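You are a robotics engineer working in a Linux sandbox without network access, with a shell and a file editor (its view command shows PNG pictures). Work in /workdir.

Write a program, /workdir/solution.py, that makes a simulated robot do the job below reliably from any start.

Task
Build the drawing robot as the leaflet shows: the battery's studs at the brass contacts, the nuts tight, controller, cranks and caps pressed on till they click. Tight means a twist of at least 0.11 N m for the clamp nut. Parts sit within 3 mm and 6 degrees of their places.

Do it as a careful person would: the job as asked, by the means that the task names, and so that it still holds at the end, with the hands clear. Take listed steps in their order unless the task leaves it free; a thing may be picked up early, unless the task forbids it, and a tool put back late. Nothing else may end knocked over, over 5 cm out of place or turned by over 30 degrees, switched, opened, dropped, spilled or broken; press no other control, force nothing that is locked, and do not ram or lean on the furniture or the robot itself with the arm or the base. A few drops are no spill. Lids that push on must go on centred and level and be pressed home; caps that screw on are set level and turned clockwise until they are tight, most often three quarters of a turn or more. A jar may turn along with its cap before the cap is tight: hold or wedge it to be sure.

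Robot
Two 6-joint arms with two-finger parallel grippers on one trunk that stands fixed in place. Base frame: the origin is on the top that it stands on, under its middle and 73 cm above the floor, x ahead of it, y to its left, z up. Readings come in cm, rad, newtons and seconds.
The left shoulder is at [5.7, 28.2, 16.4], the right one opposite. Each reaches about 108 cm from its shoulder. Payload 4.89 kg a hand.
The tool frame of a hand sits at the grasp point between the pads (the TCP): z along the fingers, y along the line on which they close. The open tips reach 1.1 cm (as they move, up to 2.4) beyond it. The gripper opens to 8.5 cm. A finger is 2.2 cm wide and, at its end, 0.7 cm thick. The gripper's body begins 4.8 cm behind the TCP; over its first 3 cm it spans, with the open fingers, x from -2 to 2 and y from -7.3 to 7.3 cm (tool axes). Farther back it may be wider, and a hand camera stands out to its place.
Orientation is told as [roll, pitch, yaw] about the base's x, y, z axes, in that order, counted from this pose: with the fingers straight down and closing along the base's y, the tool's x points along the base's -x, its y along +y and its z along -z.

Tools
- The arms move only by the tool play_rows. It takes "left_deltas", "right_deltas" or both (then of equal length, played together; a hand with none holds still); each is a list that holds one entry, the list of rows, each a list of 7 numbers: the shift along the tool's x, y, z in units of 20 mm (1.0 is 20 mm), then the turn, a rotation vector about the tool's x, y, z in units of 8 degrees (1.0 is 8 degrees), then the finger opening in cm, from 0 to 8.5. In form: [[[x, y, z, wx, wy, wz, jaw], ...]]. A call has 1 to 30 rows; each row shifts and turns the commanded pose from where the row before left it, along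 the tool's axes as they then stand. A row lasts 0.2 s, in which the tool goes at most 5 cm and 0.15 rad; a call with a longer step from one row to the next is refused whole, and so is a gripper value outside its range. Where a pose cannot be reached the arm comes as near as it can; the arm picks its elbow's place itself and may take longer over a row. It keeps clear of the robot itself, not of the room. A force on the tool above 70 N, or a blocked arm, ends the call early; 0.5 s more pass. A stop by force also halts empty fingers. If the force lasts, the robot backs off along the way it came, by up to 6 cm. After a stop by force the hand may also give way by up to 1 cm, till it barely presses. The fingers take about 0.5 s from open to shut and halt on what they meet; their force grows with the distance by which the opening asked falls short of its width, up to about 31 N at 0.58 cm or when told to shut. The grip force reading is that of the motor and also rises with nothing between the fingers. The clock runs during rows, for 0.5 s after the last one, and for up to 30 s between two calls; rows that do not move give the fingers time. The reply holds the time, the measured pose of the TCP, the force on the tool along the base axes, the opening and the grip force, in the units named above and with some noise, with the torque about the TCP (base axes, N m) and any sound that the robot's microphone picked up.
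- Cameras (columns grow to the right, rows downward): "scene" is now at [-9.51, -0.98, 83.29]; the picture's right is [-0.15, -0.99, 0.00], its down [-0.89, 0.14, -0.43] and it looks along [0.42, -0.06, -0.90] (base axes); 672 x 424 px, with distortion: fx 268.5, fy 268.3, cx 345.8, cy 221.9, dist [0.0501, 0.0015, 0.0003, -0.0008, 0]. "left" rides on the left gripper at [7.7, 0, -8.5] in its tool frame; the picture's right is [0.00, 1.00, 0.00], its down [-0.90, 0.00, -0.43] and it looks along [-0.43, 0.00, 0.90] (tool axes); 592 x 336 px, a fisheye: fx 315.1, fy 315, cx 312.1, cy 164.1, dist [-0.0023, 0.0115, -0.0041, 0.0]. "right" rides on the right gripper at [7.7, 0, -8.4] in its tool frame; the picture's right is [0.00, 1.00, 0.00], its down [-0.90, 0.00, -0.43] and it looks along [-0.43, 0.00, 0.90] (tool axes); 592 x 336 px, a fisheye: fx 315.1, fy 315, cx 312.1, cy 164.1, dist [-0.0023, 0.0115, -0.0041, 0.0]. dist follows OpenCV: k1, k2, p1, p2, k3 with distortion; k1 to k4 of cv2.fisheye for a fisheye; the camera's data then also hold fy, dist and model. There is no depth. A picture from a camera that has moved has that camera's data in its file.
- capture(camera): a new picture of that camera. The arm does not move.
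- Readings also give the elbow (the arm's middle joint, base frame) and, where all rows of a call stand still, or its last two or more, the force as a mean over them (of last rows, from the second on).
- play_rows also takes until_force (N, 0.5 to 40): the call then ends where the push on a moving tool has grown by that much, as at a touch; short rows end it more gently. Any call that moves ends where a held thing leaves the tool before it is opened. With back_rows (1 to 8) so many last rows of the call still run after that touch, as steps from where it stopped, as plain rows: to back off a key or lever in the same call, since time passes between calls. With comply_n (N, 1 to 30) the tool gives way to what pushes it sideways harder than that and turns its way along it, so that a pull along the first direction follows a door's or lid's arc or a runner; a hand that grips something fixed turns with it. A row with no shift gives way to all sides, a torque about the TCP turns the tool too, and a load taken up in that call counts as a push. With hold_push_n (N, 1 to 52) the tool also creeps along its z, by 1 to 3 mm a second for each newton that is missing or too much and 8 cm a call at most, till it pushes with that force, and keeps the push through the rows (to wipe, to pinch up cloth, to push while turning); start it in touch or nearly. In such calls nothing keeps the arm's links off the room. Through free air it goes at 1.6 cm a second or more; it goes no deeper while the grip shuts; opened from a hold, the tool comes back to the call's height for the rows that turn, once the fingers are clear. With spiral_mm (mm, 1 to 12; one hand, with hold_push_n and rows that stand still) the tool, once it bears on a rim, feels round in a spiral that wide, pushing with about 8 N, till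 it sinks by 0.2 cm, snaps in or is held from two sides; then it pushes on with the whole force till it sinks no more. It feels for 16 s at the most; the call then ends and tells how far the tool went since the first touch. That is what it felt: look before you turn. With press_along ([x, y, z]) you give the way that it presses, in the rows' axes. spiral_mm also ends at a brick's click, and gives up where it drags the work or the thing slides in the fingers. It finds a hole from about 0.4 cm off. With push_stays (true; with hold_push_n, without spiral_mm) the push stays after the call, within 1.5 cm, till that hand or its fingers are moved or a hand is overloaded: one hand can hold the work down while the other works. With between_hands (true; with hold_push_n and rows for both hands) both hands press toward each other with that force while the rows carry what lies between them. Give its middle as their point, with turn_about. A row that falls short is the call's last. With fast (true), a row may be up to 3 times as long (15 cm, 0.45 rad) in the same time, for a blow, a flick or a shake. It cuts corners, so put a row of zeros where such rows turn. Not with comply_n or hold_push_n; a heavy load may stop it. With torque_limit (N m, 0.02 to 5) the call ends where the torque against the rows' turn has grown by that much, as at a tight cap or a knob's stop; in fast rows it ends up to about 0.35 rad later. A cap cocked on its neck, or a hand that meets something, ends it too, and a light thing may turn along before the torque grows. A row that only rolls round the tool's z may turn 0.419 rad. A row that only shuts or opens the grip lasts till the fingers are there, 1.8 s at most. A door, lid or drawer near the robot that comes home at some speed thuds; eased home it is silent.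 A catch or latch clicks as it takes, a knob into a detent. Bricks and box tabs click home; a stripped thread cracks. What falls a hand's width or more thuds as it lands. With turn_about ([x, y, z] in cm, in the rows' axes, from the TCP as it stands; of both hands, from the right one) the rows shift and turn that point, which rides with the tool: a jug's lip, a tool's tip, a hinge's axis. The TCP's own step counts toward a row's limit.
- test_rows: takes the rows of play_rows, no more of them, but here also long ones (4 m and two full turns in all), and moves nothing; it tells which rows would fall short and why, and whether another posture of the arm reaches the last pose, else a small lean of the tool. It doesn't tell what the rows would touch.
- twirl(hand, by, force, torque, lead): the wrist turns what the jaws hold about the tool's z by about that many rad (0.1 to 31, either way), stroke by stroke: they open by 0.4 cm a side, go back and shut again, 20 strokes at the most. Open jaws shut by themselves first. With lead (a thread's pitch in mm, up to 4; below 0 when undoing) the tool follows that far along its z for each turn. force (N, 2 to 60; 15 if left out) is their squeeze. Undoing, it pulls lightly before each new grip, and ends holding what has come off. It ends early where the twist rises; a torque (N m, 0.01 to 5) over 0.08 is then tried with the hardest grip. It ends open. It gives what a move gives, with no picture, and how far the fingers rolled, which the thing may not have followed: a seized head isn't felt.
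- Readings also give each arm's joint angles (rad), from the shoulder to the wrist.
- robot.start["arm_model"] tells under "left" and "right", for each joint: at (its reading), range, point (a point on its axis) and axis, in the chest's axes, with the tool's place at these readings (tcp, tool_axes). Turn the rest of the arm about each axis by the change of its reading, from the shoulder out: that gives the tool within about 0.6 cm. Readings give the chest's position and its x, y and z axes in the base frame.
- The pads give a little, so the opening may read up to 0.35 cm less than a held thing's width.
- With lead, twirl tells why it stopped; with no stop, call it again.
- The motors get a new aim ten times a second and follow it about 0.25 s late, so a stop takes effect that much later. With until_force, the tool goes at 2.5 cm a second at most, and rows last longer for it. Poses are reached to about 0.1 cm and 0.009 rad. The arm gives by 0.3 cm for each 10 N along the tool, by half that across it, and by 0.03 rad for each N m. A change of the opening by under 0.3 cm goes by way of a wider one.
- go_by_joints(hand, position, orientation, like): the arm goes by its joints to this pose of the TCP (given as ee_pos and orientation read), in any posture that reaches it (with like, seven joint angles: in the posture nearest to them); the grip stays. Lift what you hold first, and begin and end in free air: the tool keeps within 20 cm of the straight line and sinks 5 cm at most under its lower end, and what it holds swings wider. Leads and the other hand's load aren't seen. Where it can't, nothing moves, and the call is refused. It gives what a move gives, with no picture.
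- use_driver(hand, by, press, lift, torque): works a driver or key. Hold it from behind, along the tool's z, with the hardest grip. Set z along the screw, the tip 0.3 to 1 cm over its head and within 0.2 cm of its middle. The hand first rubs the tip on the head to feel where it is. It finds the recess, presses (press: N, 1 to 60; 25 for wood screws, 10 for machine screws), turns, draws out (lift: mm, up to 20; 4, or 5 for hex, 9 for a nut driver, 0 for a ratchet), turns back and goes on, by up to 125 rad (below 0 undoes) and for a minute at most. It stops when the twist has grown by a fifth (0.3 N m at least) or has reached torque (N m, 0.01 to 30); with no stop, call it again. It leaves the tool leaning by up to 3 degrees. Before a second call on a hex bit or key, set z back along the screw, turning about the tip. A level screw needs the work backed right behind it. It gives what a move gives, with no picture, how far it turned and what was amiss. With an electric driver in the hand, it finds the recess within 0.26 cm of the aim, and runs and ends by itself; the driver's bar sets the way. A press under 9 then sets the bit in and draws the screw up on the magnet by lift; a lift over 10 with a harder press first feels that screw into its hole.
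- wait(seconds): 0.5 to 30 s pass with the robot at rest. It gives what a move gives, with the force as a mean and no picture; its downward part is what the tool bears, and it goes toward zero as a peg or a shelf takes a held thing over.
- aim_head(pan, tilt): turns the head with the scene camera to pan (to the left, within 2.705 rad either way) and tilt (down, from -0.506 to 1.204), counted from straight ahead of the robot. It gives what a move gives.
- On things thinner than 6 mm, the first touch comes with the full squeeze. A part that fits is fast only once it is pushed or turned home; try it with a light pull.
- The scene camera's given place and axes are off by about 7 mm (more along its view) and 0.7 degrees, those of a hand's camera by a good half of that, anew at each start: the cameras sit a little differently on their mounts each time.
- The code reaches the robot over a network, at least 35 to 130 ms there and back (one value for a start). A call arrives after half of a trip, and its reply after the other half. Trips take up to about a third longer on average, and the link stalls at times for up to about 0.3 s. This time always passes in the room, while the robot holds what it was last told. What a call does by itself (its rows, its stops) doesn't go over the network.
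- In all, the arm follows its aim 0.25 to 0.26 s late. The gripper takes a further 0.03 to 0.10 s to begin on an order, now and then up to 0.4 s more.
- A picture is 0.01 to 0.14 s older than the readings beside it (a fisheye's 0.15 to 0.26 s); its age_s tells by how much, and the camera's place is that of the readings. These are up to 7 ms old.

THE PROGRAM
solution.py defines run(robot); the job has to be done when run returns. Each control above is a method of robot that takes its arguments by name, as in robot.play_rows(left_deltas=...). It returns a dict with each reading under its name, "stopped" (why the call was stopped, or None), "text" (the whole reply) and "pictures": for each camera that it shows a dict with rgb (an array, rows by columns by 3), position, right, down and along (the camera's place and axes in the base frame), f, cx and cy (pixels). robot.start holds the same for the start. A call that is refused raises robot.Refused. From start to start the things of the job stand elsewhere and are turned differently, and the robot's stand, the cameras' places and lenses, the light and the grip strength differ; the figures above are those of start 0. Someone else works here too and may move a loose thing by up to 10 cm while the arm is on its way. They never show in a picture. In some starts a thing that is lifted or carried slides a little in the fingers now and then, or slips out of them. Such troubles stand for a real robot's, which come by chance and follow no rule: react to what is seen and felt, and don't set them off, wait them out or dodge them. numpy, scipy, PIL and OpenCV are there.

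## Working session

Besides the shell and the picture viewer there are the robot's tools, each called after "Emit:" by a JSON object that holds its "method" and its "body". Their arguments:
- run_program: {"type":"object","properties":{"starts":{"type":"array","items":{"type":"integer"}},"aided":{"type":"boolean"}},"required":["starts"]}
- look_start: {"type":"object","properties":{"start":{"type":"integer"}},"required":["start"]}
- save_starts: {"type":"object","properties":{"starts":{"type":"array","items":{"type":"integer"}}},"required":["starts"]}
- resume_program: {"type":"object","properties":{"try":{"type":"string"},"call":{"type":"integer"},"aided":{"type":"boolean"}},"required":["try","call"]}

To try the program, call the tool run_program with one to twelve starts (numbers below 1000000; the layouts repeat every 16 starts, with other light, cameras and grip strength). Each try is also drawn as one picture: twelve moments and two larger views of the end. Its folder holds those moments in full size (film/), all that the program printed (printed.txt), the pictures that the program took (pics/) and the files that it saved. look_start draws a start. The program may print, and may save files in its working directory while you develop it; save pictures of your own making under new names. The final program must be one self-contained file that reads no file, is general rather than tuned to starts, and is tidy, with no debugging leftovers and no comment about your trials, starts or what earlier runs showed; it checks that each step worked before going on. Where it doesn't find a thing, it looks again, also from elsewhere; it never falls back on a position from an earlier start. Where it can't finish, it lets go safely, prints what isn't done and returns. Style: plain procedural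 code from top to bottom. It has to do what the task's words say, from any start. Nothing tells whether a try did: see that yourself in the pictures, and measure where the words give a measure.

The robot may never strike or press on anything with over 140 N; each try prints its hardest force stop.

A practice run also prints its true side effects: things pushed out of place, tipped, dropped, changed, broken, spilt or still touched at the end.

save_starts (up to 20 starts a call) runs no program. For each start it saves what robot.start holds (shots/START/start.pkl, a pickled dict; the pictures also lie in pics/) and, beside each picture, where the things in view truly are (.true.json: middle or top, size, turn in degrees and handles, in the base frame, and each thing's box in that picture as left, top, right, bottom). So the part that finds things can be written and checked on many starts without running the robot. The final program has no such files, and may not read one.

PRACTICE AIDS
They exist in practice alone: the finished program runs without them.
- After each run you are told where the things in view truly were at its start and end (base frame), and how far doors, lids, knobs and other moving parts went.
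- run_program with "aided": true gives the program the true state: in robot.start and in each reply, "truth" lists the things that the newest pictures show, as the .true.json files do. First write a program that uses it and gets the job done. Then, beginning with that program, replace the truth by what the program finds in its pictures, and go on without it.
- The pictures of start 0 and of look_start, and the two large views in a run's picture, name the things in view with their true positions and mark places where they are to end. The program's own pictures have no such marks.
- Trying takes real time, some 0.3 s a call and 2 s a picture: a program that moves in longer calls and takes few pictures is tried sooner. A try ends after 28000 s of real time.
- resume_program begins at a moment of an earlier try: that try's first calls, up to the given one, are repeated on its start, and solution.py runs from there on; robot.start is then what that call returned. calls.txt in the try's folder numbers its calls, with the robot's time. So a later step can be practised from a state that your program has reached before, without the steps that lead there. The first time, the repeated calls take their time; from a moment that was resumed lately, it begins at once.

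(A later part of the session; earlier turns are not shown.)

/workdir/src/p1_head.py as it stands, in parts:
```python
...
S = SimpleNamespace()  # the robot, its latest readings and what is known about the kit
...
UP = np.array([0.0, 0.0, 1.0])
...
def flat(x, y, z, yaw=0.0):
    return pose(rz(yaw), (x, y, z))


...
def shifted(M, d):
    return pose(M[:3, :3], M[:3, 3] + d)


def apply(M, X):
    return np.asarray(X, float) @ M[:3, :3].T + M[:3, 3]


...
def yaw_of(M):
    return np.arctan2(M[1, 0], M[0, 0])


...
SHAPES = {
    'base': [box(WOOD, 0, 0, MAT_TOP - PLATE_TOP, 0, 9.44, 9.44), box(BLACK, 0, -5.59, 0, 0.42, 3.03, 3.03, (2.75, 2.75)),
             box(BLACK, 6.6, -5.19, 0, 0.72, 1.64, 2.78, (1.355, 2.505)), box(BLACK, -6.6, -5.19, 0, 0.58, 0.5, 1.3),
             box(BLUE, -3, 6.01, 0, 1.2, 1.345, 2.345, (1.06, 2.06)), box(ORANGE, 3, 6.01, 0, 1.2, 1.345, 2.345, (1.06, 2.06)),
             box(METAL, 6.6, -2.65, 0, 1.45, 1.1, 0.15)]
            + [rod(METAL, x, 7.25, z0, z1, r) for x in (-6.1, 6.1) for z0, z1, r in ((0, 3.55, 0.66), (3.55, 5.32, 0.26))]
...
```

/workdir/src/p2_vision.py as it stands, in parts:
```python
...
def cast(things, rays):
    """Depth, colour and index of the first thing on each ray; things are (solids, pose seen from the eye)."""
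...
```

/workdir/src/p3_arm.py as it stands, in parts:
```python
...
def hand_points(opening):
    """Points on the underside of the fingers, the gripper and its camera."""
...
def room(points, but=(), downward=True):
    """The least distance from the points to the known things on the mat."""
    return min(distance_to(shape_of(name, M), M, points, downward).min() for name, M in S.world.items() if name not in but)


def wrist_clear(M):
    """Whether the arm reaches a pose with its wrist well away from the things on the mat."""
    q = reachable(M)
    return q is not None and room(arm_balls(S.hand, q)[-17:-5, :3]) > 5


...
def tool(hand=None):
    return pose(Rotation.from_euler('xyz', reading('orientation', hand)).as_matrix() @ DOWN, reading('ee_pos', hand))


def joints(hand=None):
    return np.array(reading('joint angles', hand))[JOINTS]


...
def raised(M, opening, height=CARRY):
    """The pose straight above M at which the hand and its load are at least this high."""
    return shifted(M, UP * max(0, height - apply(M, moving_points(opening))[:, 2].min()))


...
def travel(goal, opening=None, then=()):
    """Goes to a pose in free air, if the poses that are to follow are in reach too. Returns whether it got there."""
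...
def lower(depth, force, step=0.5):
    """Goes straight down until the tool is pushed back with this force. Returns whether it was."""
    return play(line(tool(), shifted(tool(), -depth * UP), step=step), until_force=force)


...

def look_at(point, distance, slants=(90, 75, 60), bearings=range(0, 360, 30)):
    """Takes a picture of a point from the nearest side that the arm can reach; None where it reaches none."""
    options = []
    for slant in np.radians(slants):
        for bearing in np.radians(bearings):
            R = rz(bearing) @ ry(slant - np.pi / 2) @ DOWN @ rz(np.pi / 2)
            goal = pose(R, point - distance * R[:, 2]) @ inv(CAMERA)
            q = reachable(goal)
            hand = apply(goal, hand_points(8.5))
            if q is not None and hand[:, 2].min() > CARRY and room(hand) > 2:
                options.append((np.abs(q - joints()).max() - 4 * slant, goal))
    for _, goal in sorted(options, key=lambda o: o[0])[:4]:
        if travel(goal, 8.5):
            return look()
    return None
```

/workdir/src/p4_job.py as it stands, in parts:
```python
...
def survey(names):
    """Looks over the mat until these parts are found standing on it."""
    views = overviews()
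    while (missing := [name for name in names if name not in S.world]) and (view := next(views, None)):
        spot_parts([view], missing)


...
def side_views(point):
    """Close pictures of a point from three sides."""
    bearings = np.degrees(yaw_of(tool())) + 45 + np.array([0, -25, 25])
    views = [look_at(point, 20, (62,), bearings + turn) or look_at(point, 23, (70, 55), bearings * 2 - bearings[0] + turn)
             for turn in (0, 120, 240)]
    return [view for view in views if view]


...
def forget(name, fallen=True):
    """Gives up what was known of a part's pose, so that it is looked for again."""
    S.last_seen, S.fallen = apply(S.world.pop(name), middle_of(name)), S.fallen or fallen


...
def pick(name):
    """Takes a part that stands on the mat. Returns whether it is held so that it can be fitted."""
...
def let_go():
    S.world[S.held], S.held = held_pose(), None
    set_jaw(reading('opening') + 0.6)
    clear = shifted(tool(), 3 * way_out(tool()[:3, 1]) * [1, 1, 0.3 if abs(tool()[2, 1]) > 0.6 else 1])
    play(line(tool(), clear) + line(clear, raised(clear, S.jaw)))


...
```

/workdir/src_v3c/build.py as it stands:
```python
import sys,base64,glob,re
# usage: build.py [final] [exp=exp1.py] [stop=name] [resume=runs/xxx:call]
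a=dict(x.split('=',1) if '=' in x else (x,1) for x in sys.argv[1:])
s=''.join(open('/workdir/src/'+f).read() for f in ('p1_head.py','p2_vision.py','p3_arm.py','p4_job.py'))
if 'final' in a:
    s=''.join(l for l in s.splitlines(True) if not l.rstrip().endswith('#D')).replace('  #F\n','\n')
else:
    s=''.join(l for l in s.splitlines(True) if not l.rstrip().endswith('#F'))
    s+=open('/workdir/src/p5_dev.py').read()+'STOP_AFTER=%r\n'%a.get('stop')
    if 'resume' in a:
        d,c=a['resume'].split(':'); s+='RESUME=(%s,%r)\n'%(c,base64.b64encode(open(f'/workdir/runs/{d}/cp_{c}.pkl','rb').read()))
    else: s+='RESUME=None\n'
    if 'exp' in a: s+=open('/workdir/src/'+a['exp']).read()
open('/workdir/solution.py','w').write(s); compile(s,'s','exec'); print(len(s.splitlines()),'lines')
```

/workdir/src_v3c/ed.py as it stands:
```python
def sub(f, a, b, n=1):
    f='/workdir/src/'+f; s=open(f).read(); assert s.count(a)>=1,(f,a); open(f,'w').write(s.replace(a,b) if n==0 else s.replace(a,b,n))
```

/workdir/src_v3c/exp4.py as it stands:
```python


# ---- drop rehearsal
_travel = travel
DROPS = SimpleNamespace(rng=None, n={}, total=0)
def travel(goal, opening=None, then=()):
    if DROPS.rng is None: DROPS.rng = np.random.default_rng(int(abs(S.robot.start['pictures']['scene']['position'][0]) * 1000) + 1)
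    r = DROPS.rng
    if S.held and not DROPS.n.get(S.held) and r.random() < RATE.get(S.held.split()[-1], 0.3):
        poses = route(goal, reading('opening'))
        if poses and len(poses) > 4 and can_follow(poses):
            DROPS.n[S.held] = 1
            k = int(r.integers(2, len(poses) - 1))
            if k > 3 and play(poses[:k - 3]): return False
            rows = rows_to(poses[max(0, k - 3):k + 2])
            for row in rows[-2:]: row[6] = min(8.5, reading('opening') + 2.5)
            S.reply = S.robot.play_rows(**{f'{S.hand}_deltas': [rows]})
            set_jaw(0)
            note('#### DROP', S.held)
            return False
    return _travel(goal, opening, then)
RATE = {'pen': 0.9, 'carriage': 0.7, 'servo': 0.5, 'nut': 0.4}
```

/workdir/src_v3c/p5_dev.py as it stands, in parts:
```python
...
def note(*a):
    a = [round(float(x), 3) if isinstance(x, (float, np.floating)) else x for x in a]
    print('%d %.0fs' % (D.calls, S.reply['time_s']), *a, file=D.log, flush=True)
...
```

View /workdir/dev/o.png

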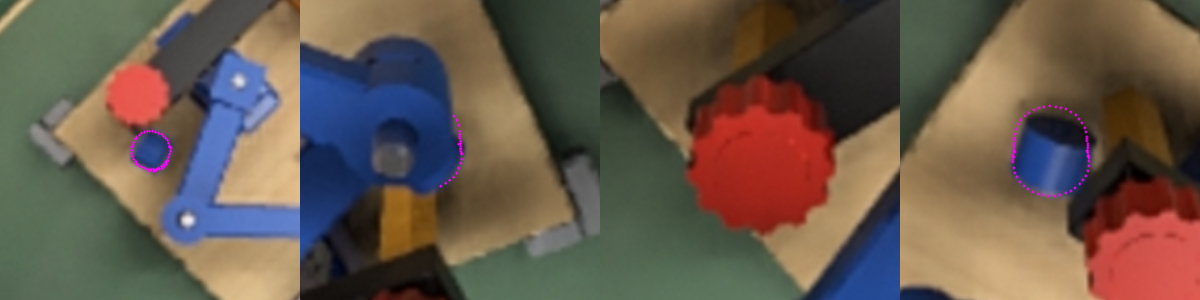

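```bash
cd /workdir/src && cat > /tmp/e8.py <<'E'
from ed import sub
sub('p3_arm.py','''def look_at(point, distance, slants=(90, 75, 60), bearings=range(0, 360, 30)):
    """Takes a picture of a point from the nearest side that the arm can reach; None where it reaches none."""
    options = []
''','''def look_at(point, distance, slants=(90, 75, 60), bearings=range(0, 360, 30), unhidden=False):
    """Takes a picture of a point from the nearest side that the arm can reach; None where it reaches none.

    With unhidden, sides from which a known thing hides the point come last."""
    options, in_the_way = [], [(SHAPES[name], shifted(M, -point - 0.4 * UP)) for name, M in S.world.items() if unhidden]
''')
sub('p3_arm.py','''                options.append((np.abs(q - joints()).max() - 4 * slant, goal))
''','''                hidden = np.mean(cast(in_the_way, -R[:, 2] + 0.06 * np.vstack([R.T[:2], -R.T[:2]]))[2] >= 0)
                options.append((np.abs(q - joints()).max() - 4 * slant + 9 * hidden, goal))
''')
sub('p4_job.py','''    bearings = np.degrees(yaw_of(tool())) + 45 + np.array([0, -25, 25])
    views = [look_at(point, 20, (62,), bearings + turn) or look_at(point, 23, (70, 55), bearings * 2 - bearings[0] + turn)
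             for turn in (0, 120, 240)]
''','''    ahead, aside = np.degrees(yaw_of(tool())) + 45, np.array([0, -20, 20, -40, 40])
    views = [look_at(point, 20, (62, 48), ahead + turn + aside, True) or look_at(point, 23, (70, 55), ahead + turn + 1.3 * aside, True)
             for turn in (0, 120, 240)]
''')
E
PYTHONPATH=. python3 /tmp/e8.py && cat > exp5.py <<'E'


# ---- rehearsal: small parts laid on the plate early, links and cranks dropped
_mount = mount_part
def lay(name, x, y):
    for _ in range(3):
        if name not in S.world: survey([name])
        if pick(name) or S.held: break
    for turn in np.radians(range(0, 360, 30)):
        M = S.world['base'] @ flat(x, y, 0, turn) @ inv(S.grip)
        if wrist_clear(M) and room(apply(M, hand_points(3)), ['mat']) > 0.1 and travel(raised(M, 2), None, [M]):
            lower(12, 3); let_go(); forget(name); note('#### LAID', name); return
def mount_part(name):
    k = int(abs(S.robot.start['pictures']['scene']['position'][0]) * 1000) % 3
    if name == 'tile':
        lay('blue cap', *[(-8.3, 2.5), (-8.3, 0.5), (-5, 1.5)][k]); lay('orange cap', *[(8.3, 1), (6, 1), (8.4, 3)][k])
        S.last_seen, S.fallen = None, False
    if 'cap' in name: S.last_seen, S.fallen = S.world['base'][:3, 3], True
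    _mount(name)
E
cat exp4.py | sed "s/^RATE = .*/RATE = {'link': 0.9, 'crank': 0.6, 'bar': 0.5, 'tile': 0.6, 'cap': 0, 'pen': 0.3, 'nut': 0.1, 'servo': 0.1}/" >> exp5.py && python3 build.py exp=exp5.py
```

```text
1719 lines
```

Emit:
{"method": "run_program", "body": {"starts": [22,17,19,24,25], "aided": true}}

```text
start 22: the program ran to its end; ended at 1338 s after 784 calls; force stops 0; side effects: none; picture: runs/022_start22/film.png
truly, at the start (base frame, cm): blue servo middle [14.8, -7.1, 3.3], turned 45.0 degrees; blue link middle [4.9, -22.6, 1.4], turned -45.0 degrees; orange servo middle [38.2, 16.3, 3.3], turned 45.0 degrees; orange link middle [53.7, 26.2, 1.4], turned -45.0 degrees; servo bar middle [23.0, -31.5, 1.4], turned 45.0 degrees; elbow spacer middle [53.7, 16.3, 1.4], turned 45.0 degrees; drawing tile middle [52.3, 3.5, 1.5], turned 45.0 degrees; pen carriage middle [58.0, 10.6, 3.9], turned 45.0 degrees; plotter pen middle [62.9, 15.6, 5.6], turned 45.0 degrees; block battery middle [17.0, -26.9, 1.8], turned 135.0 degrees; plotter controller middle [27.2, -20.2, 1.7], turned 45.0 degrees; clamp nut middle [6.7, -13.1, 1.6], turned 45.0 degrees; clamp nut middle [44.2, 24.4, 1.6], turned 45.0 degrees; blue crank middle [19.6, -14.4, 2.3], turned 45.0 degrees; orange crank middle [45.5, 11.5, 2.8], turned 45.0 degrees; blue elbow cap middle [10.3, -18.7, 1.6], turned 45.0 degrees
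truly, at the end (base frame, cm): blue servo middle [26.5, 0.4, 4.2], turned 45.0 degrees; blue link middle [31.3, -5.6, 7.3], turned -1.0 degrees; orange servo middle [30.8, 4.7, 4.2], turned 45.0 degrees; orange link middle [36.8, -0.1, 8.3], turned -90.0 degrees; servo bar middle [27.8, 3.3, 5.9], turned 45.0 degrees; elbow spacer middle [36.7, 5.9, 7.2], turned 81.0 degrees; drawing tile middle [36.8, -5.7, 2.4], turned 45.0 degrees; pen carriage middle [36.8, -5.7, 6.0], turned 0.0 degrees; plotter pen middle [36.8, -5.7, 7.7], turned -55.0 degrees; block battery middle [41.3, -0.7, 2.7], turned 45.0 degrees; plotter controller middle [31.9, -10.1, 2.6], turned 45.0 degrees; clamp nut middle [23.5, -0.9, 7.1], turned 33.0 degrees; clamp nut middle [32.1, 7.7, 7.1], turned 32.0 degrees; blue crank middle [26.3, -2.7, 7.2], turned 45.0 degrees; orange crank middle [33.9, 5.0, 7.7], turned 45.0 degrees; blue elbow cap middle [24.6, -5.3, 2.5], turned 41.0 degrees
Stopped: the blue cap lies where the hand cannot grip it. Not fitted: blue cap.

start 17: the program ran to its end; ended at 1244 s after 706 calls; force stops 0; side effects: none; picture: runs/022_start17/film.png
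truly, at the start (base frame, cm): blue servo middle [42.4, -20.5, 3.3], turned 135.0 degrees; blue link middle [58.0, -30.4, 1.4], turned 45.0 degrees; orange servo middle [19.1, 2.8, 3.3], turned 135.0 degrees; orange link middle [9.2, 18.4, 1.4], turned 45.0 degrees; servo bar middle [66.8, -12.4, 1.4], turned 135.0 degrees; elbow spacer middle [19.1, 18.4, 1.4], turned 135.0 degrees; drawing tile middle [31.8, 17.0, 1.5], turned 135.0 degrees; pen carriage middle [24.7, 22.6, 3.9], turned 135.0 degrees; plotter pen middle [19.8, 27.6, 5.6], turned 135.0 degrees; block battery middle [62.2, -18.4, 1.8], turned -135.0 degrees; plotter controller middle [55.5, -8.1, 1.7], turned 135.0 degrees; clamp nut middle [48.4, -28.6, 1.6], turned 135.0 degrees; clamp nut middle [11.0, 8.8, 1.6], turned 135.0 degrees; blue crank middle [49.8, -15.8, 2.3], turned 135.0 degrees; orange crank middle [23.8, 10.2, 2.8], turned 135.0 degrees; blue elbow cap middle [54.1, -25.1, 1.6], turned 135.0 degrees
truly, at the end (base frame, cm): blue servo middle [35.0, -8.9, 4.2], turned 135.0 degrees; blue link middle [41.0, -4.1, 7.3], turned 89.0 degrees; orange servo middle [30.7, -4.6, 4.2], turned 135.0 degrees; orange link middle [35.5, 1.4, 8.3], turned 0.0 degrees; servo bar middle [32.0, -7.6, 5.9], turned 135.0 degrees; drawing tile middle [41.0, 1.5, 2.4], turned -135.0 degrees; pen carriage middle [41.1, 1.4, 6.0], turned 91.0 degrees; plotter pen middle [41.1, 1.4, 7.7], turned 135.0 degrees; block battery middle [36.1, 5.9, 2.7], turned 135.0 degrees; plotter controller middle [45.5, -3.4, 2.6], turned 135.0 degrees; clamp nut middle [36.3, -11.9, 7.1], turned 93.0 degrees; clamp nut middle [27.7, -3.3, 7.1], turned 71.0 degrees; blue crank middle [38.1, -9.1, 7.2], turned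 135.0 degrees; orange crank middle [30.4, -1.4, 7.7], turned 135.0 degrees; blue elbow cap middle [40.9, -10.1, 8.5], turned 115.0 degrees; orange elbow cap middle [29.4, 1.4, 9.4], turned 82.0 degrees

start 19: the program ran to its end; ended at 1329 s after 798 calls; force stops 0; side effects: dr pen on the floor; picture: runs/022_start19/film.png
truly, at the start (base frame, cm): blue servo middle [21.9, 0.0, 3.3], turned 45.0 degrees; blue link middle [12.0, -15.5, 1.4], turned -45.0 degrees; orange servo middle [45.3, 23.3, 3.3], turned 45.0 degrees; orange link middle [60.8, 33.3, 1.4], turned -45.0 degrees; servo bar middle [30.1, -24.4, 1.4], turned 45.0 degrees; elbow spacer middle [60.8, 23.3, 1.4], turned 45.0 degrees; drawing tile middle [59.4, 10.6, 1.5], turned 45.0 degrees; pen carriage middle [65.1, 17.7, 3.9], turned 45.0 degrees; plotter pen middle [70.0, 22.6, 5.6], turned 45.0 degrees; block battery middle [24.0, -19.8, 1.8], turned 135.0 degrees; plotter controller middle [34.3, -13.1, 1.7], turned 45.0 degrees; clamp nut middle [13.8, -6.0, 1.6], turned 45.0 degrees; clamp nut middle [51.3, 31.5, 1.6], turned 45.0 degrees; blue crank middle [26.6, -7.3, 2.3], turned 45.0 degrees; orange crank middle [52.6, 18.6, 2.8], turned 45.0 degrees; blue elbow cap middle [17.3, -11.7, 1.6], turned 45.0 degrees
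truly, at the end (base frame, cm): blue servo middle [33.6, 7.5, 4.2], turned 46.0 degrees; blue link middle [38.5, 1.5, 7.3], turned -1.0 degrees; orange servo middle [37.9, 11.8, 4.2], turned 45.0 degrees; orange link middle [44.0, 7.0, 8.3], turned -89.0 degrees; servo bar middle [34.8, 10.4, 5.9], turned 45.0 degrees; elbow spacer middle [43.8, 12.9, 7.2], turned 51.0 degrees; drawing tile middle [43.9, 1.4, 2.4], turned -135.0 degrees; pen carriage middle [44.1, 1.4, 6.0], turned -1.0 degrees; plotter pen middle [137.6, 3.6, -72.5], turned -58.0 degrees; block battery middle [48.3, 6.4, 2.7], turned 45.0 degrees; plotter controller middle [39.0, -3.0, 2.6], turned 45.0 degrees; clamp nut middle [30.6, 6.2, 7.1], turned -5.0 degrees; clamp nut middle [39.2, 14.8, 7.1], turned 34.0 degrees; blue crank middle [33.4, 4.4, 7.2], turned 46.0 degrees; orange crank middle [41.0, 12.0, 7.7], turned 44.0 degrees; blue elbow cap middle [35.2, 2.7, 2.5], turned 105.0 degrees
Stopped: the pen was not found. Not fitted: pen, orange cap, blue cap.

start 24: the program ran to its end; ended at 1138 s after 654 calls; force stops 0; side effects: none; picture: runs/022_start24/film.png
truly, at the start (base frame, cm): blue servo middle [14.8, -7.1, 3.3], turned 45.0 degrees; blue link middle [4.9, -22.6, 1.4], turned -45.0 degrees; orange servo middle [38.2, 16.3, 3.3], turned 45.0 degrees; orange link middle [53.7, 26.2, 1.4], turned -45.0 degrees; servo bar middle [23.0, -31.5, 1.4], turned 45.0 degrees; elbow spacer middle [53.7, 16.3, 1.4], turned 45.0 degrees; drawing tile middle [52.3, 3.5, 1.5], turned 45.0 degrees; pen carriage middle [58.0, 10.6, 3.9], turned 45.0 degrees; plotter pen middle [62.9, 15.6, 5.6], turned 45.0 degrees; block battery middle [17.0, -26.9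, 1.8], turned 135.0 degrees; plotter controller middle [27.2, -20.2, 1.7], turned 45.0 degrees; clamp nut middle [6.7, -13.1, 1.6], turned 45.0 degrees; clamp nut middle [44.2, 24.4, 1.6], turned 45.0 degrees; blue crank middle [19.6, -14.4, 2.3], turned 45.0 degrees; orange crank middle [45.5, 11.5, 2.8], turned 45.0 degrees; blue elbow cap middle [10.3, -18.7, 1.6], turned 45.0 degrees
truly, at the end (base frame, cm): blue servo middle [26.5, 0.3, 4.2], turned 46.0 degrees; blue link middle [31.4, -5.7, 7.3], turned -1.0 degrees; orange servo middle [30.7, 4.7, 4.2], turned 45.0 degrees; orange link middle [36.8, -0.1, 8.3], turned -89.0 degrees; servo bar middle [27.7, 3.4, 5.9], turned 45.0 degrees; elbow spacer middle [36.6, 5.8, 7.2], turned 76.0 degrees; drawing tile middle [36.8, -5.7, 2.4], turned 45.0 degrees; pen carriage middle [36.9, -5.7, 6.0], turned 60.0 degrees; plotter pen middle [36.9, -5.7, 7.7], turned 15.0 degrees; block battery middle [41.1, -0.7, 2.7], turned 45.0 degrees; plotter controller middle [31.8, -10.1, 2.6], turned 45.0 degrees; clamp nut middle [23.4, -1.0, 7.1], turned 33.0 degrees; clamp nut middle [32.0, 7.6, 7.1], turned 30.0 degrees; blue crank middle [26.3, -2.8, 7.2], turned 46.0 degrees; orange crank middle [33.9, 4.9, 7.7], turned 45.0 degrees; blue elbow cap middle [24.7, -5.0, 2.5], turned 69.0 degrees
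Stopped: the blue cap lies where the hand cannot grip it. Not fitted: blue cap.

start 25: the program ran to its end; ended at 1446 s after 860 calls; force stops 0; side effects: none; picture: runs/022_start25/film.png
truly, at the start (base frame, cm): blue servo middle [21.9, 0.0, 3.3], turned 45.0 degrees; blue link middle [12.0, -15.5, 1.4], turned -45.0 degrees; orange servo middle [45.3, 23.3, 3.3], turned 45.0 degrees; orange link middle [60.8, 33.3, 1.4], turned -45.0 degrees; servo bar middle [30.1, -24.4, 1.4], turned 45.0 degrees; elbow spacer middle [60.8, 23.3, 1.4], turned 45.0 degrees; drawing tile middle [59.4, 10.6, 1.5], turned 45.0 degrees; pen carriage middle [65.1, 17.7, 3.9], turned 45.0 degrees; plotter pen middle [70.0, 22.6, 5.6], turned 45.0 degrees; block battery middle [24.0, -19.8, 1.8], turned 135.0 degrees; plotter controller middle [34.3, -13.1, 1.7], turned 45.0 degrees; clamp nut middle [13.8, -6.0, 1.6], turned 45.0 degrees; clamp nut middle [51.3, 31.5, 1.6], turned 45.0 degrees; blue crank middle [26.6, -7.3, 2.3], turned 45.0 degrees; orange crank middle [52.6, 18.6, 2.8], turned 45.0 degrees; blue elbow cap middle [17.3, -11.7, 1.6], turned 45.0 degrees
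truly, at the end (base frame, cm): blue servo middle [33.6, 7.4, 4.2], turned 46.0 degrees; blue link middle [38.5, 1.5, 7.3], turned 0.0 degrees; orange servo middle [37.8, 11.7, 4.2], turned 45.0 degrees; orange link middle [43.9, 7.0, 8.3], turned -89.0 degrees; servo bar middle [34.8, 10.4, 5.9], turned 45.0 degrees; elbow spacer middle [43.7, 13.0, 7.2], turned 76.0 degrees; drawing tile middle [43.9, 1.4, 2.4], turned 45.0 degrees; pen carriage middle [44.0, 1.5, 6.0], turned 32.0 degrees; plotter pen middle [44.0, 1.4, 7.7], turned 107.0 degrees; block battery middle [48.2, 6.3, 2.7], turned 45.0 degrees; plotter controller middle [38.9, -3.0, 2.6], turned 45.0 degrees; clamp nut middle [30.5, 6.1, 7.1], turned 31.0 degrees; clamp nut middle [39.1, 14.7, 7.1], turned 30.0 degrees; blue crank middle [33.4, 4.3, 7.2], turned 46.0 degrees; orange crank middle [41.0, 12.0, 7.7], turned 45.0 degrees; blue elbow cap middle [35.2, 2.7, 2.5], turned 165.0 degrees
Stopped: the blue cap lies where the hand cannot grip it. Not fitted: blue cap.
```

```bash
cd /workdir; ls; ls runs | tail -12; wc -l src/*.py; grep '!!!!\|search\|rescue\|set down\|####\|pinch' runs/022_*/log.txt | cut -c1-220 | head -120
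```

```text
dev
pics
runs
shots
solution.py
src
src_v2
src_v3a
src_v3b
src_v3c
start0
021_start203
021_start204
021_start205
021_start206
021_start207
021_start209
021_start211
022_start17
022_start19
022_start22
022_start24
022_start25
   14 src/build.py
    2 src/ed.py
   18 src/exp1.py
   20 src/exp2.py
   42 src/exp3.py
   22 src/exp4.py
   41 src/exp5.py
  221 src/p1_head.py
  428 src/p2_vision.py
  242 src/p3_arm.py
  728 src/p4_job.py
   58 src/p5_dev.py
 1836 total
runs/022_start17/log.txt:44 69s #### LAID blue cap
runs/022_start17/log.txt:55 86s #### LAID orange cap
runs/022_start17/log.txt:64 98s #### DROP tile
runs/022_start17/log.txt:64 98s !!!! LOST tile 0.0 [13.12 -8.96  6.23  0.05]
runs/022_start17/log.txt:76 114s search tile 3 0.984 [ 17.35 -10.05  -0.92 -92.01] [(0.98, 0), (0.98, 0), (0.98, 0), (0.98, 0)] T[0.1 0.  0. ] y133 t0
runs/022_start17/log.txt:82 124s !!!! not gripped 0.061
runs/022_start17/log.txt:94 142s search tile 3 0.992 [ 12.99 -13.63  -0.88 -91.51] [(0.99, 0), (0.99, 0), (0.99, 0), (0.95, 1)] T[ 0.1 -0.   0. ] y133 t0
runs/022_start17/log.txt:290 683s #### DROP orange crank
runs/022_start17/log.txt:290 683s !!!! LOST orange crank 0.01 [  7.27   3.86   6.22 -25.02]
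runs/022_start17/log.txt:302 699s search orange crank 3 0.408 [ 8.22  1.06 -0.08 11.17] [(0.41, 180), (0.41, 90), (0.41, 0), (0.4, 180)] T[-1.9  1.7 -0.8] y134 t0
runs/022_start17/log.txt:311 713s search orange crank 3 0.825 [ 11.09   2.9   -0.89 -25.82] [(0.82, 0), (0.81, 180), (0.79, 4), (0.77, 175)] T[ 0.  -0.1 -0. ] y134 t0
runs/022_start17/log.txt:414 839s #### DROP blue link
runs/022_start17/log.txt:414 839s !!!! LOST blue link 0.02 [-20.57   6.98   7.4  -65.57]
runs/022_start17/log.txt:426 851s search blue link 3 0.931 [-23.99   8.18  -0.88 -73.09] [(0.93, 0), (0.89, 0), (0.71, 0), (0.68, 6)] T[0.1 0.  0. ] y62 t0
runs/022_start17/log.txt:521 971s search orange cap 3 0.99 [ 8.11  1.2  -0.   -2.86] [(0.99, 0), (0.99, 0), (0.95, 0), (0.95, 0)] T-
runs/022_start17/log.txt:524 984s rescue orange cap lean 30 roll 0 cam 0.5 w 1.59 3.19
runs/022_start17/log.txt:531 999s set down orange cap lean 30 tilt 0 z -0.066 [14.02  2.71 -0.95 -2.69]
runs/022_start17/log.txt:546 1019s search orange cap 3 1.015 [  14.08    2.8    -0.89 -143.89] [(1.02, 0), (1.01, 0), (0.97, 0), (0.97, 0)] T-
runs/022_start17/log.txt:591 1074s search blue cap 3 0.989 [ -8.39   2.48  -0.   120.72] [(0.99, 0), (0.99, 0), (0.96, 1), (0.96, 1)] T[0.1 0.  0.1] y-178 t0
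runs/022_start17/log.txt:593 1080s rescue blue cap lean 15 roll 0 cam 0.259 w 1.587 3.187
runs/022_start17/log.txt:611 1104s search blue cap 3 0.93 [ -12.28    1.75   -0.73 -141.6 ] [(0.93, 12), (0.92, 12), (0.91, 0), (0.9, 0)] T[0.2 0.  0. ] y74 t86
runs/022_start17/log.txt:613 1111s rescue blue cap lean 0 roll 0 cam -0.0 w 1.586 3.186
runs/022_start17/log.txt:620 1125s set down blue cap lean 13 tilt 0 z 0.269 [ -16.54    0.1    -0.61 -141.27]
runs/022_start17/log.txt:634 1145s search blue cap 3 0.951 [-16.12  -0.01  -0.1  -62.43] [(0.95, 90), (0.9, 90), (0.89, 0), (0.88, 0)] T[0. 0. 0.] y73 t90
runs/022_start17/log.txt:636 1152s rescue blue cap lean 42 roll 0 cam -0.669 w 1.59 3.19
runs/022_start17/log.txt:644 1170s set down blue cap lean 48 tilt 0 z 0.712 [-19.02  -2.64  -0.18  58.3 ]
runs/022_start17/log.txt:658 1189s search blue cap 3 0.998 [ -18.96   -2.55   -0.91 -152.41] [(1.0, 0), (1.0, 0), (0.96, 1), (0.95, 1)] T[0.1 0.  0.1] y111 t0
runs/022_start17/log.txt:686 1222s pinch 1.03 [-0.4, 0.0, 0.3] [-0.03 -0.01 -0.04]
runs/022_start17/log.txt:692 1231s pinch 1.03 [-0.5, -0.2, 0.7] [-0.03  0.02  0.06]
runs/022_start19/log.txt:34 54s #### LAID blue cap
runs/022_start19/log.txt:46 71s #### LAID orange cap
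runs/022_start19/log.txt:57 84s #### DROP tile
runs/022_start19/log.txt:57 84s !!!! LOST tile 0.02 [ 0.02 -5.54  6.06 -0.11]
runs/022_start19/log.txt:69 96s search tile 3 0.969 [ 1.17 -7.34  0.42 -6.23] [(0.97, 0), (0.97, 0), (0.93, 0), (0.93, 0)] T[0. 0. 0.] y39 t0
runs/022_start19/log.txt:71 103s rescue tile lean 0 roll 0 cam 0.0 w 5.3 6.9
runs/022_start19/log.txt:78 119s set down tile lean 0 tilt 0 z -0.019 [16.46 -8.2  -0.9  -6.21]
runs/022_start19/log.txt:92 134s search tile 3 0.994 [ 16.48  -8.23  -0.85 173.74] [(0.99, 0), (0.99, 0), (0.99, 0), (0.99, 0)] T[-0.1 -0.  -0. ] y39 t0
runs/022_start19/log.txt:128 186s #### DROP battery
runs/022_start19/log.txt:128 186s !!!! LOST battery 0.0 [-21.49  -6.67   6.13 145.29]
runs/022_start19/log.txt:140 201s search battery 3 0.871 [-23.49  -6.67  -0.88 133.38] [(0.87, 0), (0.84, 2), (0.84, 0), (0.79, 1)] T[-0.1  0.1  0.1] y178 t0
runs/022_start19/log.txt:175 247s #### DROP controller
runs/022_start19/log.txt:175 247s !!!! LOST controller 0.0 [-8.87 -5.96  6.21 -0.03]
runs/022_start19/log.txt:187 260s search controller 3 0.846 [-12.03  -7.32  -0.77  -1.69] [(0.85, 0), (0.84, 0), (0.84, 0), (0.82, 3)] T[-0.   0.  -0.2] y43 t0
runs/022_start19/log.txt:194 274s !!!! not gripped 0.46
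runs/022_start19/log.txt:206 290s search controller 3 0.916 [-11.69  -7.33  -0.75  -2.35] [(0.92, 0), (0.92, 0), (0.92, 0), (0.91, 0)] T[ 0.   0.1 -0.2] y42 t0
runs/022_start19/log.txt:212 302s !!!! not gripped 0.34
runs/022_start19/log.txt:224 318s search controller 3 0.645 [-12.65  -7.24   0.41  52.48] [(0.65, 90), (0.63, 86), (0.58, 90), (0.55, 85)] T[-0. -0.  0.] y41 t90
runs/022_start19/log.txt:226 326s rescue controller lean 30 roll -0 cam -0.5 w 4.6 6.2
runs/022_start19/log.txt:234 342s set down controller lean 56 tilt 4 z -0.017 [-16.43  -7.9   -0.81  -3.12]
runs/022_start19/log.txt:248 356s search controller 3 0.929 [-16.39  -7.98  -0.84  -2.59] [(0.93, 0), (0.93, 0), (0.93, 0), (0.93, 0)] T[-0.   0.1 -0.1] y43 t0
runs/022_start19/log.txt:417 872s #### DROP orange crank
runs/022_start19/log.txt:417 872s !!!! LOST orange crank 0.0 [ 13.82   2.17   6.09 -24.38]
runs/022_start19/log.txt:429 884s search orange crank 3 0.446 [  3.07   5.37   1.1  -23.18] [(0.45, 179), (0.42, 90), (0.42, 0), (0.4, 178)] T[11.5  6.5  1.9] y48 t0
runs/022_start19/log.txt:438 898s search orange crank 3 0.931 [ 15.93   1.72  -0.86 -21.98] [(0.93, 0), (0.91, 180), (0.89, 0), (0.87, 179)] T[-0.2 -0.  -0.1] y48 t0
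runs/022_start19/log.txt:477 947s #### DROP blue crank
runs/022_start19/log.txt:477 947s !!!! LOST blue crank 0.03 [  -3.18    5.08    5.86 -154.81]
runs/022_start19/log.txt:489 959s search blue crank 3 0.83 [  -6.48    3.95    0.08 -155.02] [(0.83, 0), (0.79, 0), (0.78, 179), (0.74, 179)] T[-0.1  0.2 -0.1] y45 t0
runs/022_start19/log.txt:492 972s rescue blue crank lean 0 roll -0 cam -0.0 w 1.35 2.95
runs/022_start19/log.txt:499 986s set down blue crank lean 0 tilt 0 z 0.17 [ -15.63    9.79   -0.71 -155.06]
runs/022_start19/log.txt:513 1004s search blue crank 3 0.5 [  -2.59    6.45    1.08 -117.5 ] [(0.5, 179), (0.49, 0), (0.47, 90), (0.46, 11)] T[-13.3  -6.6   0.9] y45 t0
runs/022_start19/log.txt:522 1017s search blue crank 3 0.883 [ -15.51    9.78   -0.88 -155.2 ] [(0.88, 0), (0.88, 0), (0.87, 4), (0.86, 180)] T[-0.   0.2 -0.1] y45 t0
runs/022_start19/log.txt:557 1061s #### DROP spacer
runs/022_start19/log.txt:557 1061s !!!! LOST spacer 0.01 [ 16.93   0.73   8.02 -28.21]
runs/022_start19/log.txt:569 1073s search spacer 3 0.862 [20.01 -0.03 -0.88  5.94] [(0.86, 0), (0.86, 0), (0.82, 2), (0.82, 2)] T[-0.1  0.  -0. ] y57 t0
runs/022_start19/log.txt:628 1140s #### DROP blue link
runs/022_start19/log.txt:628 1140s !!!! LOST blue link 0.03 [-16.26   5.44   7.91 -59.55]
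runs/022_start19/log.txt:640 1155s search blue link 3 0.855 [-19.47   6.5   -0.86 -64.3 ] [(0.85, 0), (0.82, 0), (0.59, 90), (0.59, 90)] T[-0.1  0.1 -0. ] y-19 t0
runs/022_start19/log.txt:694 1213s #### DROP orange link
runs/022_start19/log.txt:694 1213s !!!! LOST orange link 0.0 [ 30.35   9.05   6.3  -90.07]
runs/022_start19/log.txt:700 1220s search orange link 1 0.891 [ 35.25  11.14  -0.72 -92.46] [(0.89, 0), (0.87, 8), (0.66, 90), (0.66, 90)] T[-0.1 -0.1 -0.2] y-47 t0
runs/022_start19/log.txt:710 1239s set down orange link lean 9 tilt 0 z 0.013 [ 16.56   2.94  -0.87 -92.43]
runs/022_start19/log.txt:724 1256s search orange link 3 0.924 [ 16.61   3.03  -0.87 -92.47] [(0.92, 0), (0.65, 180), (0.6, 38), (0.56, 74)] T[-0.   0.1 -0. ] y-47 t0
runs/022_start19/log.txt:764 1303s #### DROP pen
runs/022_start19/log.txt:764 1303s !!!! LOST pen 0.0 [  -0.02   -5.78    8.14 -119.8 ]
runs/022_start19/log.txt:    search(name)
runs/022_start19/log.txt:  File "solution.py", line 1013, in search
runs/022_start22/log.txt:60 77s #### LAID blue cap
runs/022_start22/log.txt:71 94s #### LAID orange cap
runs/022_start22/log.txt:81 107s #### DROP tile
runs/022_start22/log.txt:81 107s !!!! LOST tile 0.0 [ 2.15 -6.07  6.2  -0.17]
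runs/022_start22/log.txt:93 120s search tile 3 0.996 [ 5.5  -6.94  0.72 -0.04] [(1.0, 0), (1.0, 0), (0.96, 1), (0.96, 1)] T[ 0.1 -0.   0. ] y45 t0
runs/022_start22/log.txt:95 128s rescue tile lean 0 roll 0 cam 0.0 w 5.3 6.9
runs/022_start22/log.txt:103 144s set down tile lean 0 tilt 0 z 0.101 [16.47 -8.17 -0.78 -0.04]
runs/022_start22/log.txt:117 162s search tile 3 0.987 [16.46 -8.12 -0.88 -0.2 ] [(0.99, 0), (0.99, 0), (0.99, 0), (0.95, 180)] T[ 0.1 -0.   0. ] y45 t0
runs/022_start22/log.txt:177 240s #### DROP controller
runs/022_start22/log.txt:177 240s !!!! LOST controller 0.03 [-12.78  -7.55   6.24   0.02]
runs/022_start22/log.txt:189 256s search controller 3 0.923 [-16.68  -8.9   -0.82  -0.06] [(0.92, 0), (0.92, 0), (0.92, 0), (0.92, 0)] T[ 0.   0.  -0.1] y45 t0
runs/022_start22/log.txt:249 341s !!!! not home
runs/022_start22/log.txt:255 365s !!!! not home
runs/022_start22/log.txt:262 374s !!!! not home
runs/022_start22/log.txt:266 383s set down blue servo lean 0 tilt 0 z 0.539 [16.44 -8.11 -0.34 -0.37]
runs/022_start22/log.txt:384 820s #### DROP orange crank
runs/022_start22/log.txt:384 820s !!!! LOST orange crank 0.0 [ 11.54   2.53   6.18 -24.47]
runs/022_start22/log.txt:396 833s search orange crank 3 0.31 [  10.55    1.75    5.12 -157.09] [(0.31, 72), (0.3, 80), (0.29, 107), (0.29, 102)] T[ 8.4  6.4 -2.1] y45 t0
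runs/022_start22/log.txt:405 846s search orange crank 3 0.261 [27.73  4.34  5.14 32.14] [(0.26, 102), (0.26, 90), (0.22, 90), (0.22, 83)] T[-5.8 -9.3 -1.4] y45 t0
runs/022_start22/log.txt:414 861s search orange crank 3 0.841 [ 15.87   1.45  -0.89 -25.11] [(0.84, 0), (0.82, 180), (0.82, 179), (0.79, 179)] T[-0.1 -0.  -0. ] y45 t0
runs/022_start22/log.txt:501 959s search spacer 3 0.867 [   8.17    1.17    0.07 -152.08] [(0.87, 0), (0.87, 0), (0.83, 1), (0.83, 1)] T[ 0.  -0.  -0.1] y59 t0
runs/022_start22/log.txt:504 971s rescue spacer lean 15 roll -0 cam -0.259 w 1.8 3.4
runs/022_start22/log.txt:512 986s set down spacer lean 15 tilt 0 z -0.028 [  16.48   -2.8    -0.91 -152.06]
runs/022_start22/log.txt:577 1064s #### DROP blue link
runs/022_start22/log.txt:577 1064s !!!! LOST blue link 0.0 [-20.39   6.82   7.34 -66.17]
runs/022_start22/log.txt:589 1077s search blue link 3 0.904 [-23.75   8.05  -0.86 -73.29] [(0.9, 0), (0.9, 0), (0.87, 0), (0.86, 0)] T[ 0. -0. -0.] y-28 t0
runs/022_start22/log.txt:635 1133s #### DROP orange link
runs/022_start22/log.txt:635 1133s !!!! LOST orange link 0.0 [  20.67    6.92    8.07 -114.01]
runs/022_start22/log.txt:647 1149s search orange link 3 0.87 [  23.92    7.83   -0.86 -108.52] [(0.87, 0), (0.87, 0), (0.84, 1), (0.84, 1)] T[ 0. -0. -0.] y-64 t0
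runs/022_start22/log.txt:692 1203s #### DROP pen
runs/022_start22/log.txt:692 1203s !!!! LOST pen 0.01 [  19.28   -7.26    6.63 -147.97]
runs/022_start22/log.txt:704 1218s search pen 3 0.785 [  23.31   -7.68   -0.32 -104.11] [(0.79, 90), (0.78, 90), (0.76, 89), (0.76, 89)] T[ 0.1  0.1 -0.1] y125 t90
runs/022_start22/log.txt:706 1224s rescue pen lean 0 roll -0 cam 0.0 w 1.0 2.6
runs/022_start22/log.txt:743 1280s search orange cap 3 1.025 [ 28.     3.99  -0.89 142.16] [(1.02, 0), (1.02, 0), (0.98, 1), (0.97, 1)] T-
runs/022_start22/log.txt:780 1326s search blue cap 3 0.946 [ -8.35   3.28   0.03 132.51] [(0.95, 0), (0.94, 0), (0.91, 2), (0.91, 1)] T[0. 0. 0.] y41 t0
runs/022_start24/log.txt:42 61s #### LAID blue cap
runs/022_start24/log.txt:53 78s #### LAID orange cap
runs/022_start24/log.txt:109 143s #### DROP controller
runs/022_start24/log.txt:109 143s !!!! LOST controller 0.01 [-12.85  -7.33   5.92   0.  ]
runs/022_start24/log.txt:121 159s search controller 3 0.92 [-16.64  -8.63  -0.85   0.68] [(0.92, 0), (0.92, 0), (0.92, 0), (0.92, 0)] T[ 0.  -0.  -0.1] y46 t0
runs/022_start24/log.txt:281 659s #### DROP orange crank
runs/022_start24/log.txt:281 659s !!!! LOST orange crank 0.0 [  7.39   3.86   6.25 -24.67]
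runs/022_start24/log.txt:293 672s search orange crank 3 0.378 [  13.79    2.11    0.02 -170.65] [(0.38, 0), (0.37, 10), (0.36, 180), (0.34, 170)] T[ 1.1  1.6 -1. ] y44 t0
runs/022_start24/log.txt:302 686s search orange crank 3 0.826 [ 10.64   3.21  -0.89 -26.14] [(0.83, 0), (0.79, 180), (0.78, 0), (0.76, 179)] T[-0.1 -0.1 -0. ] y44 t0
```

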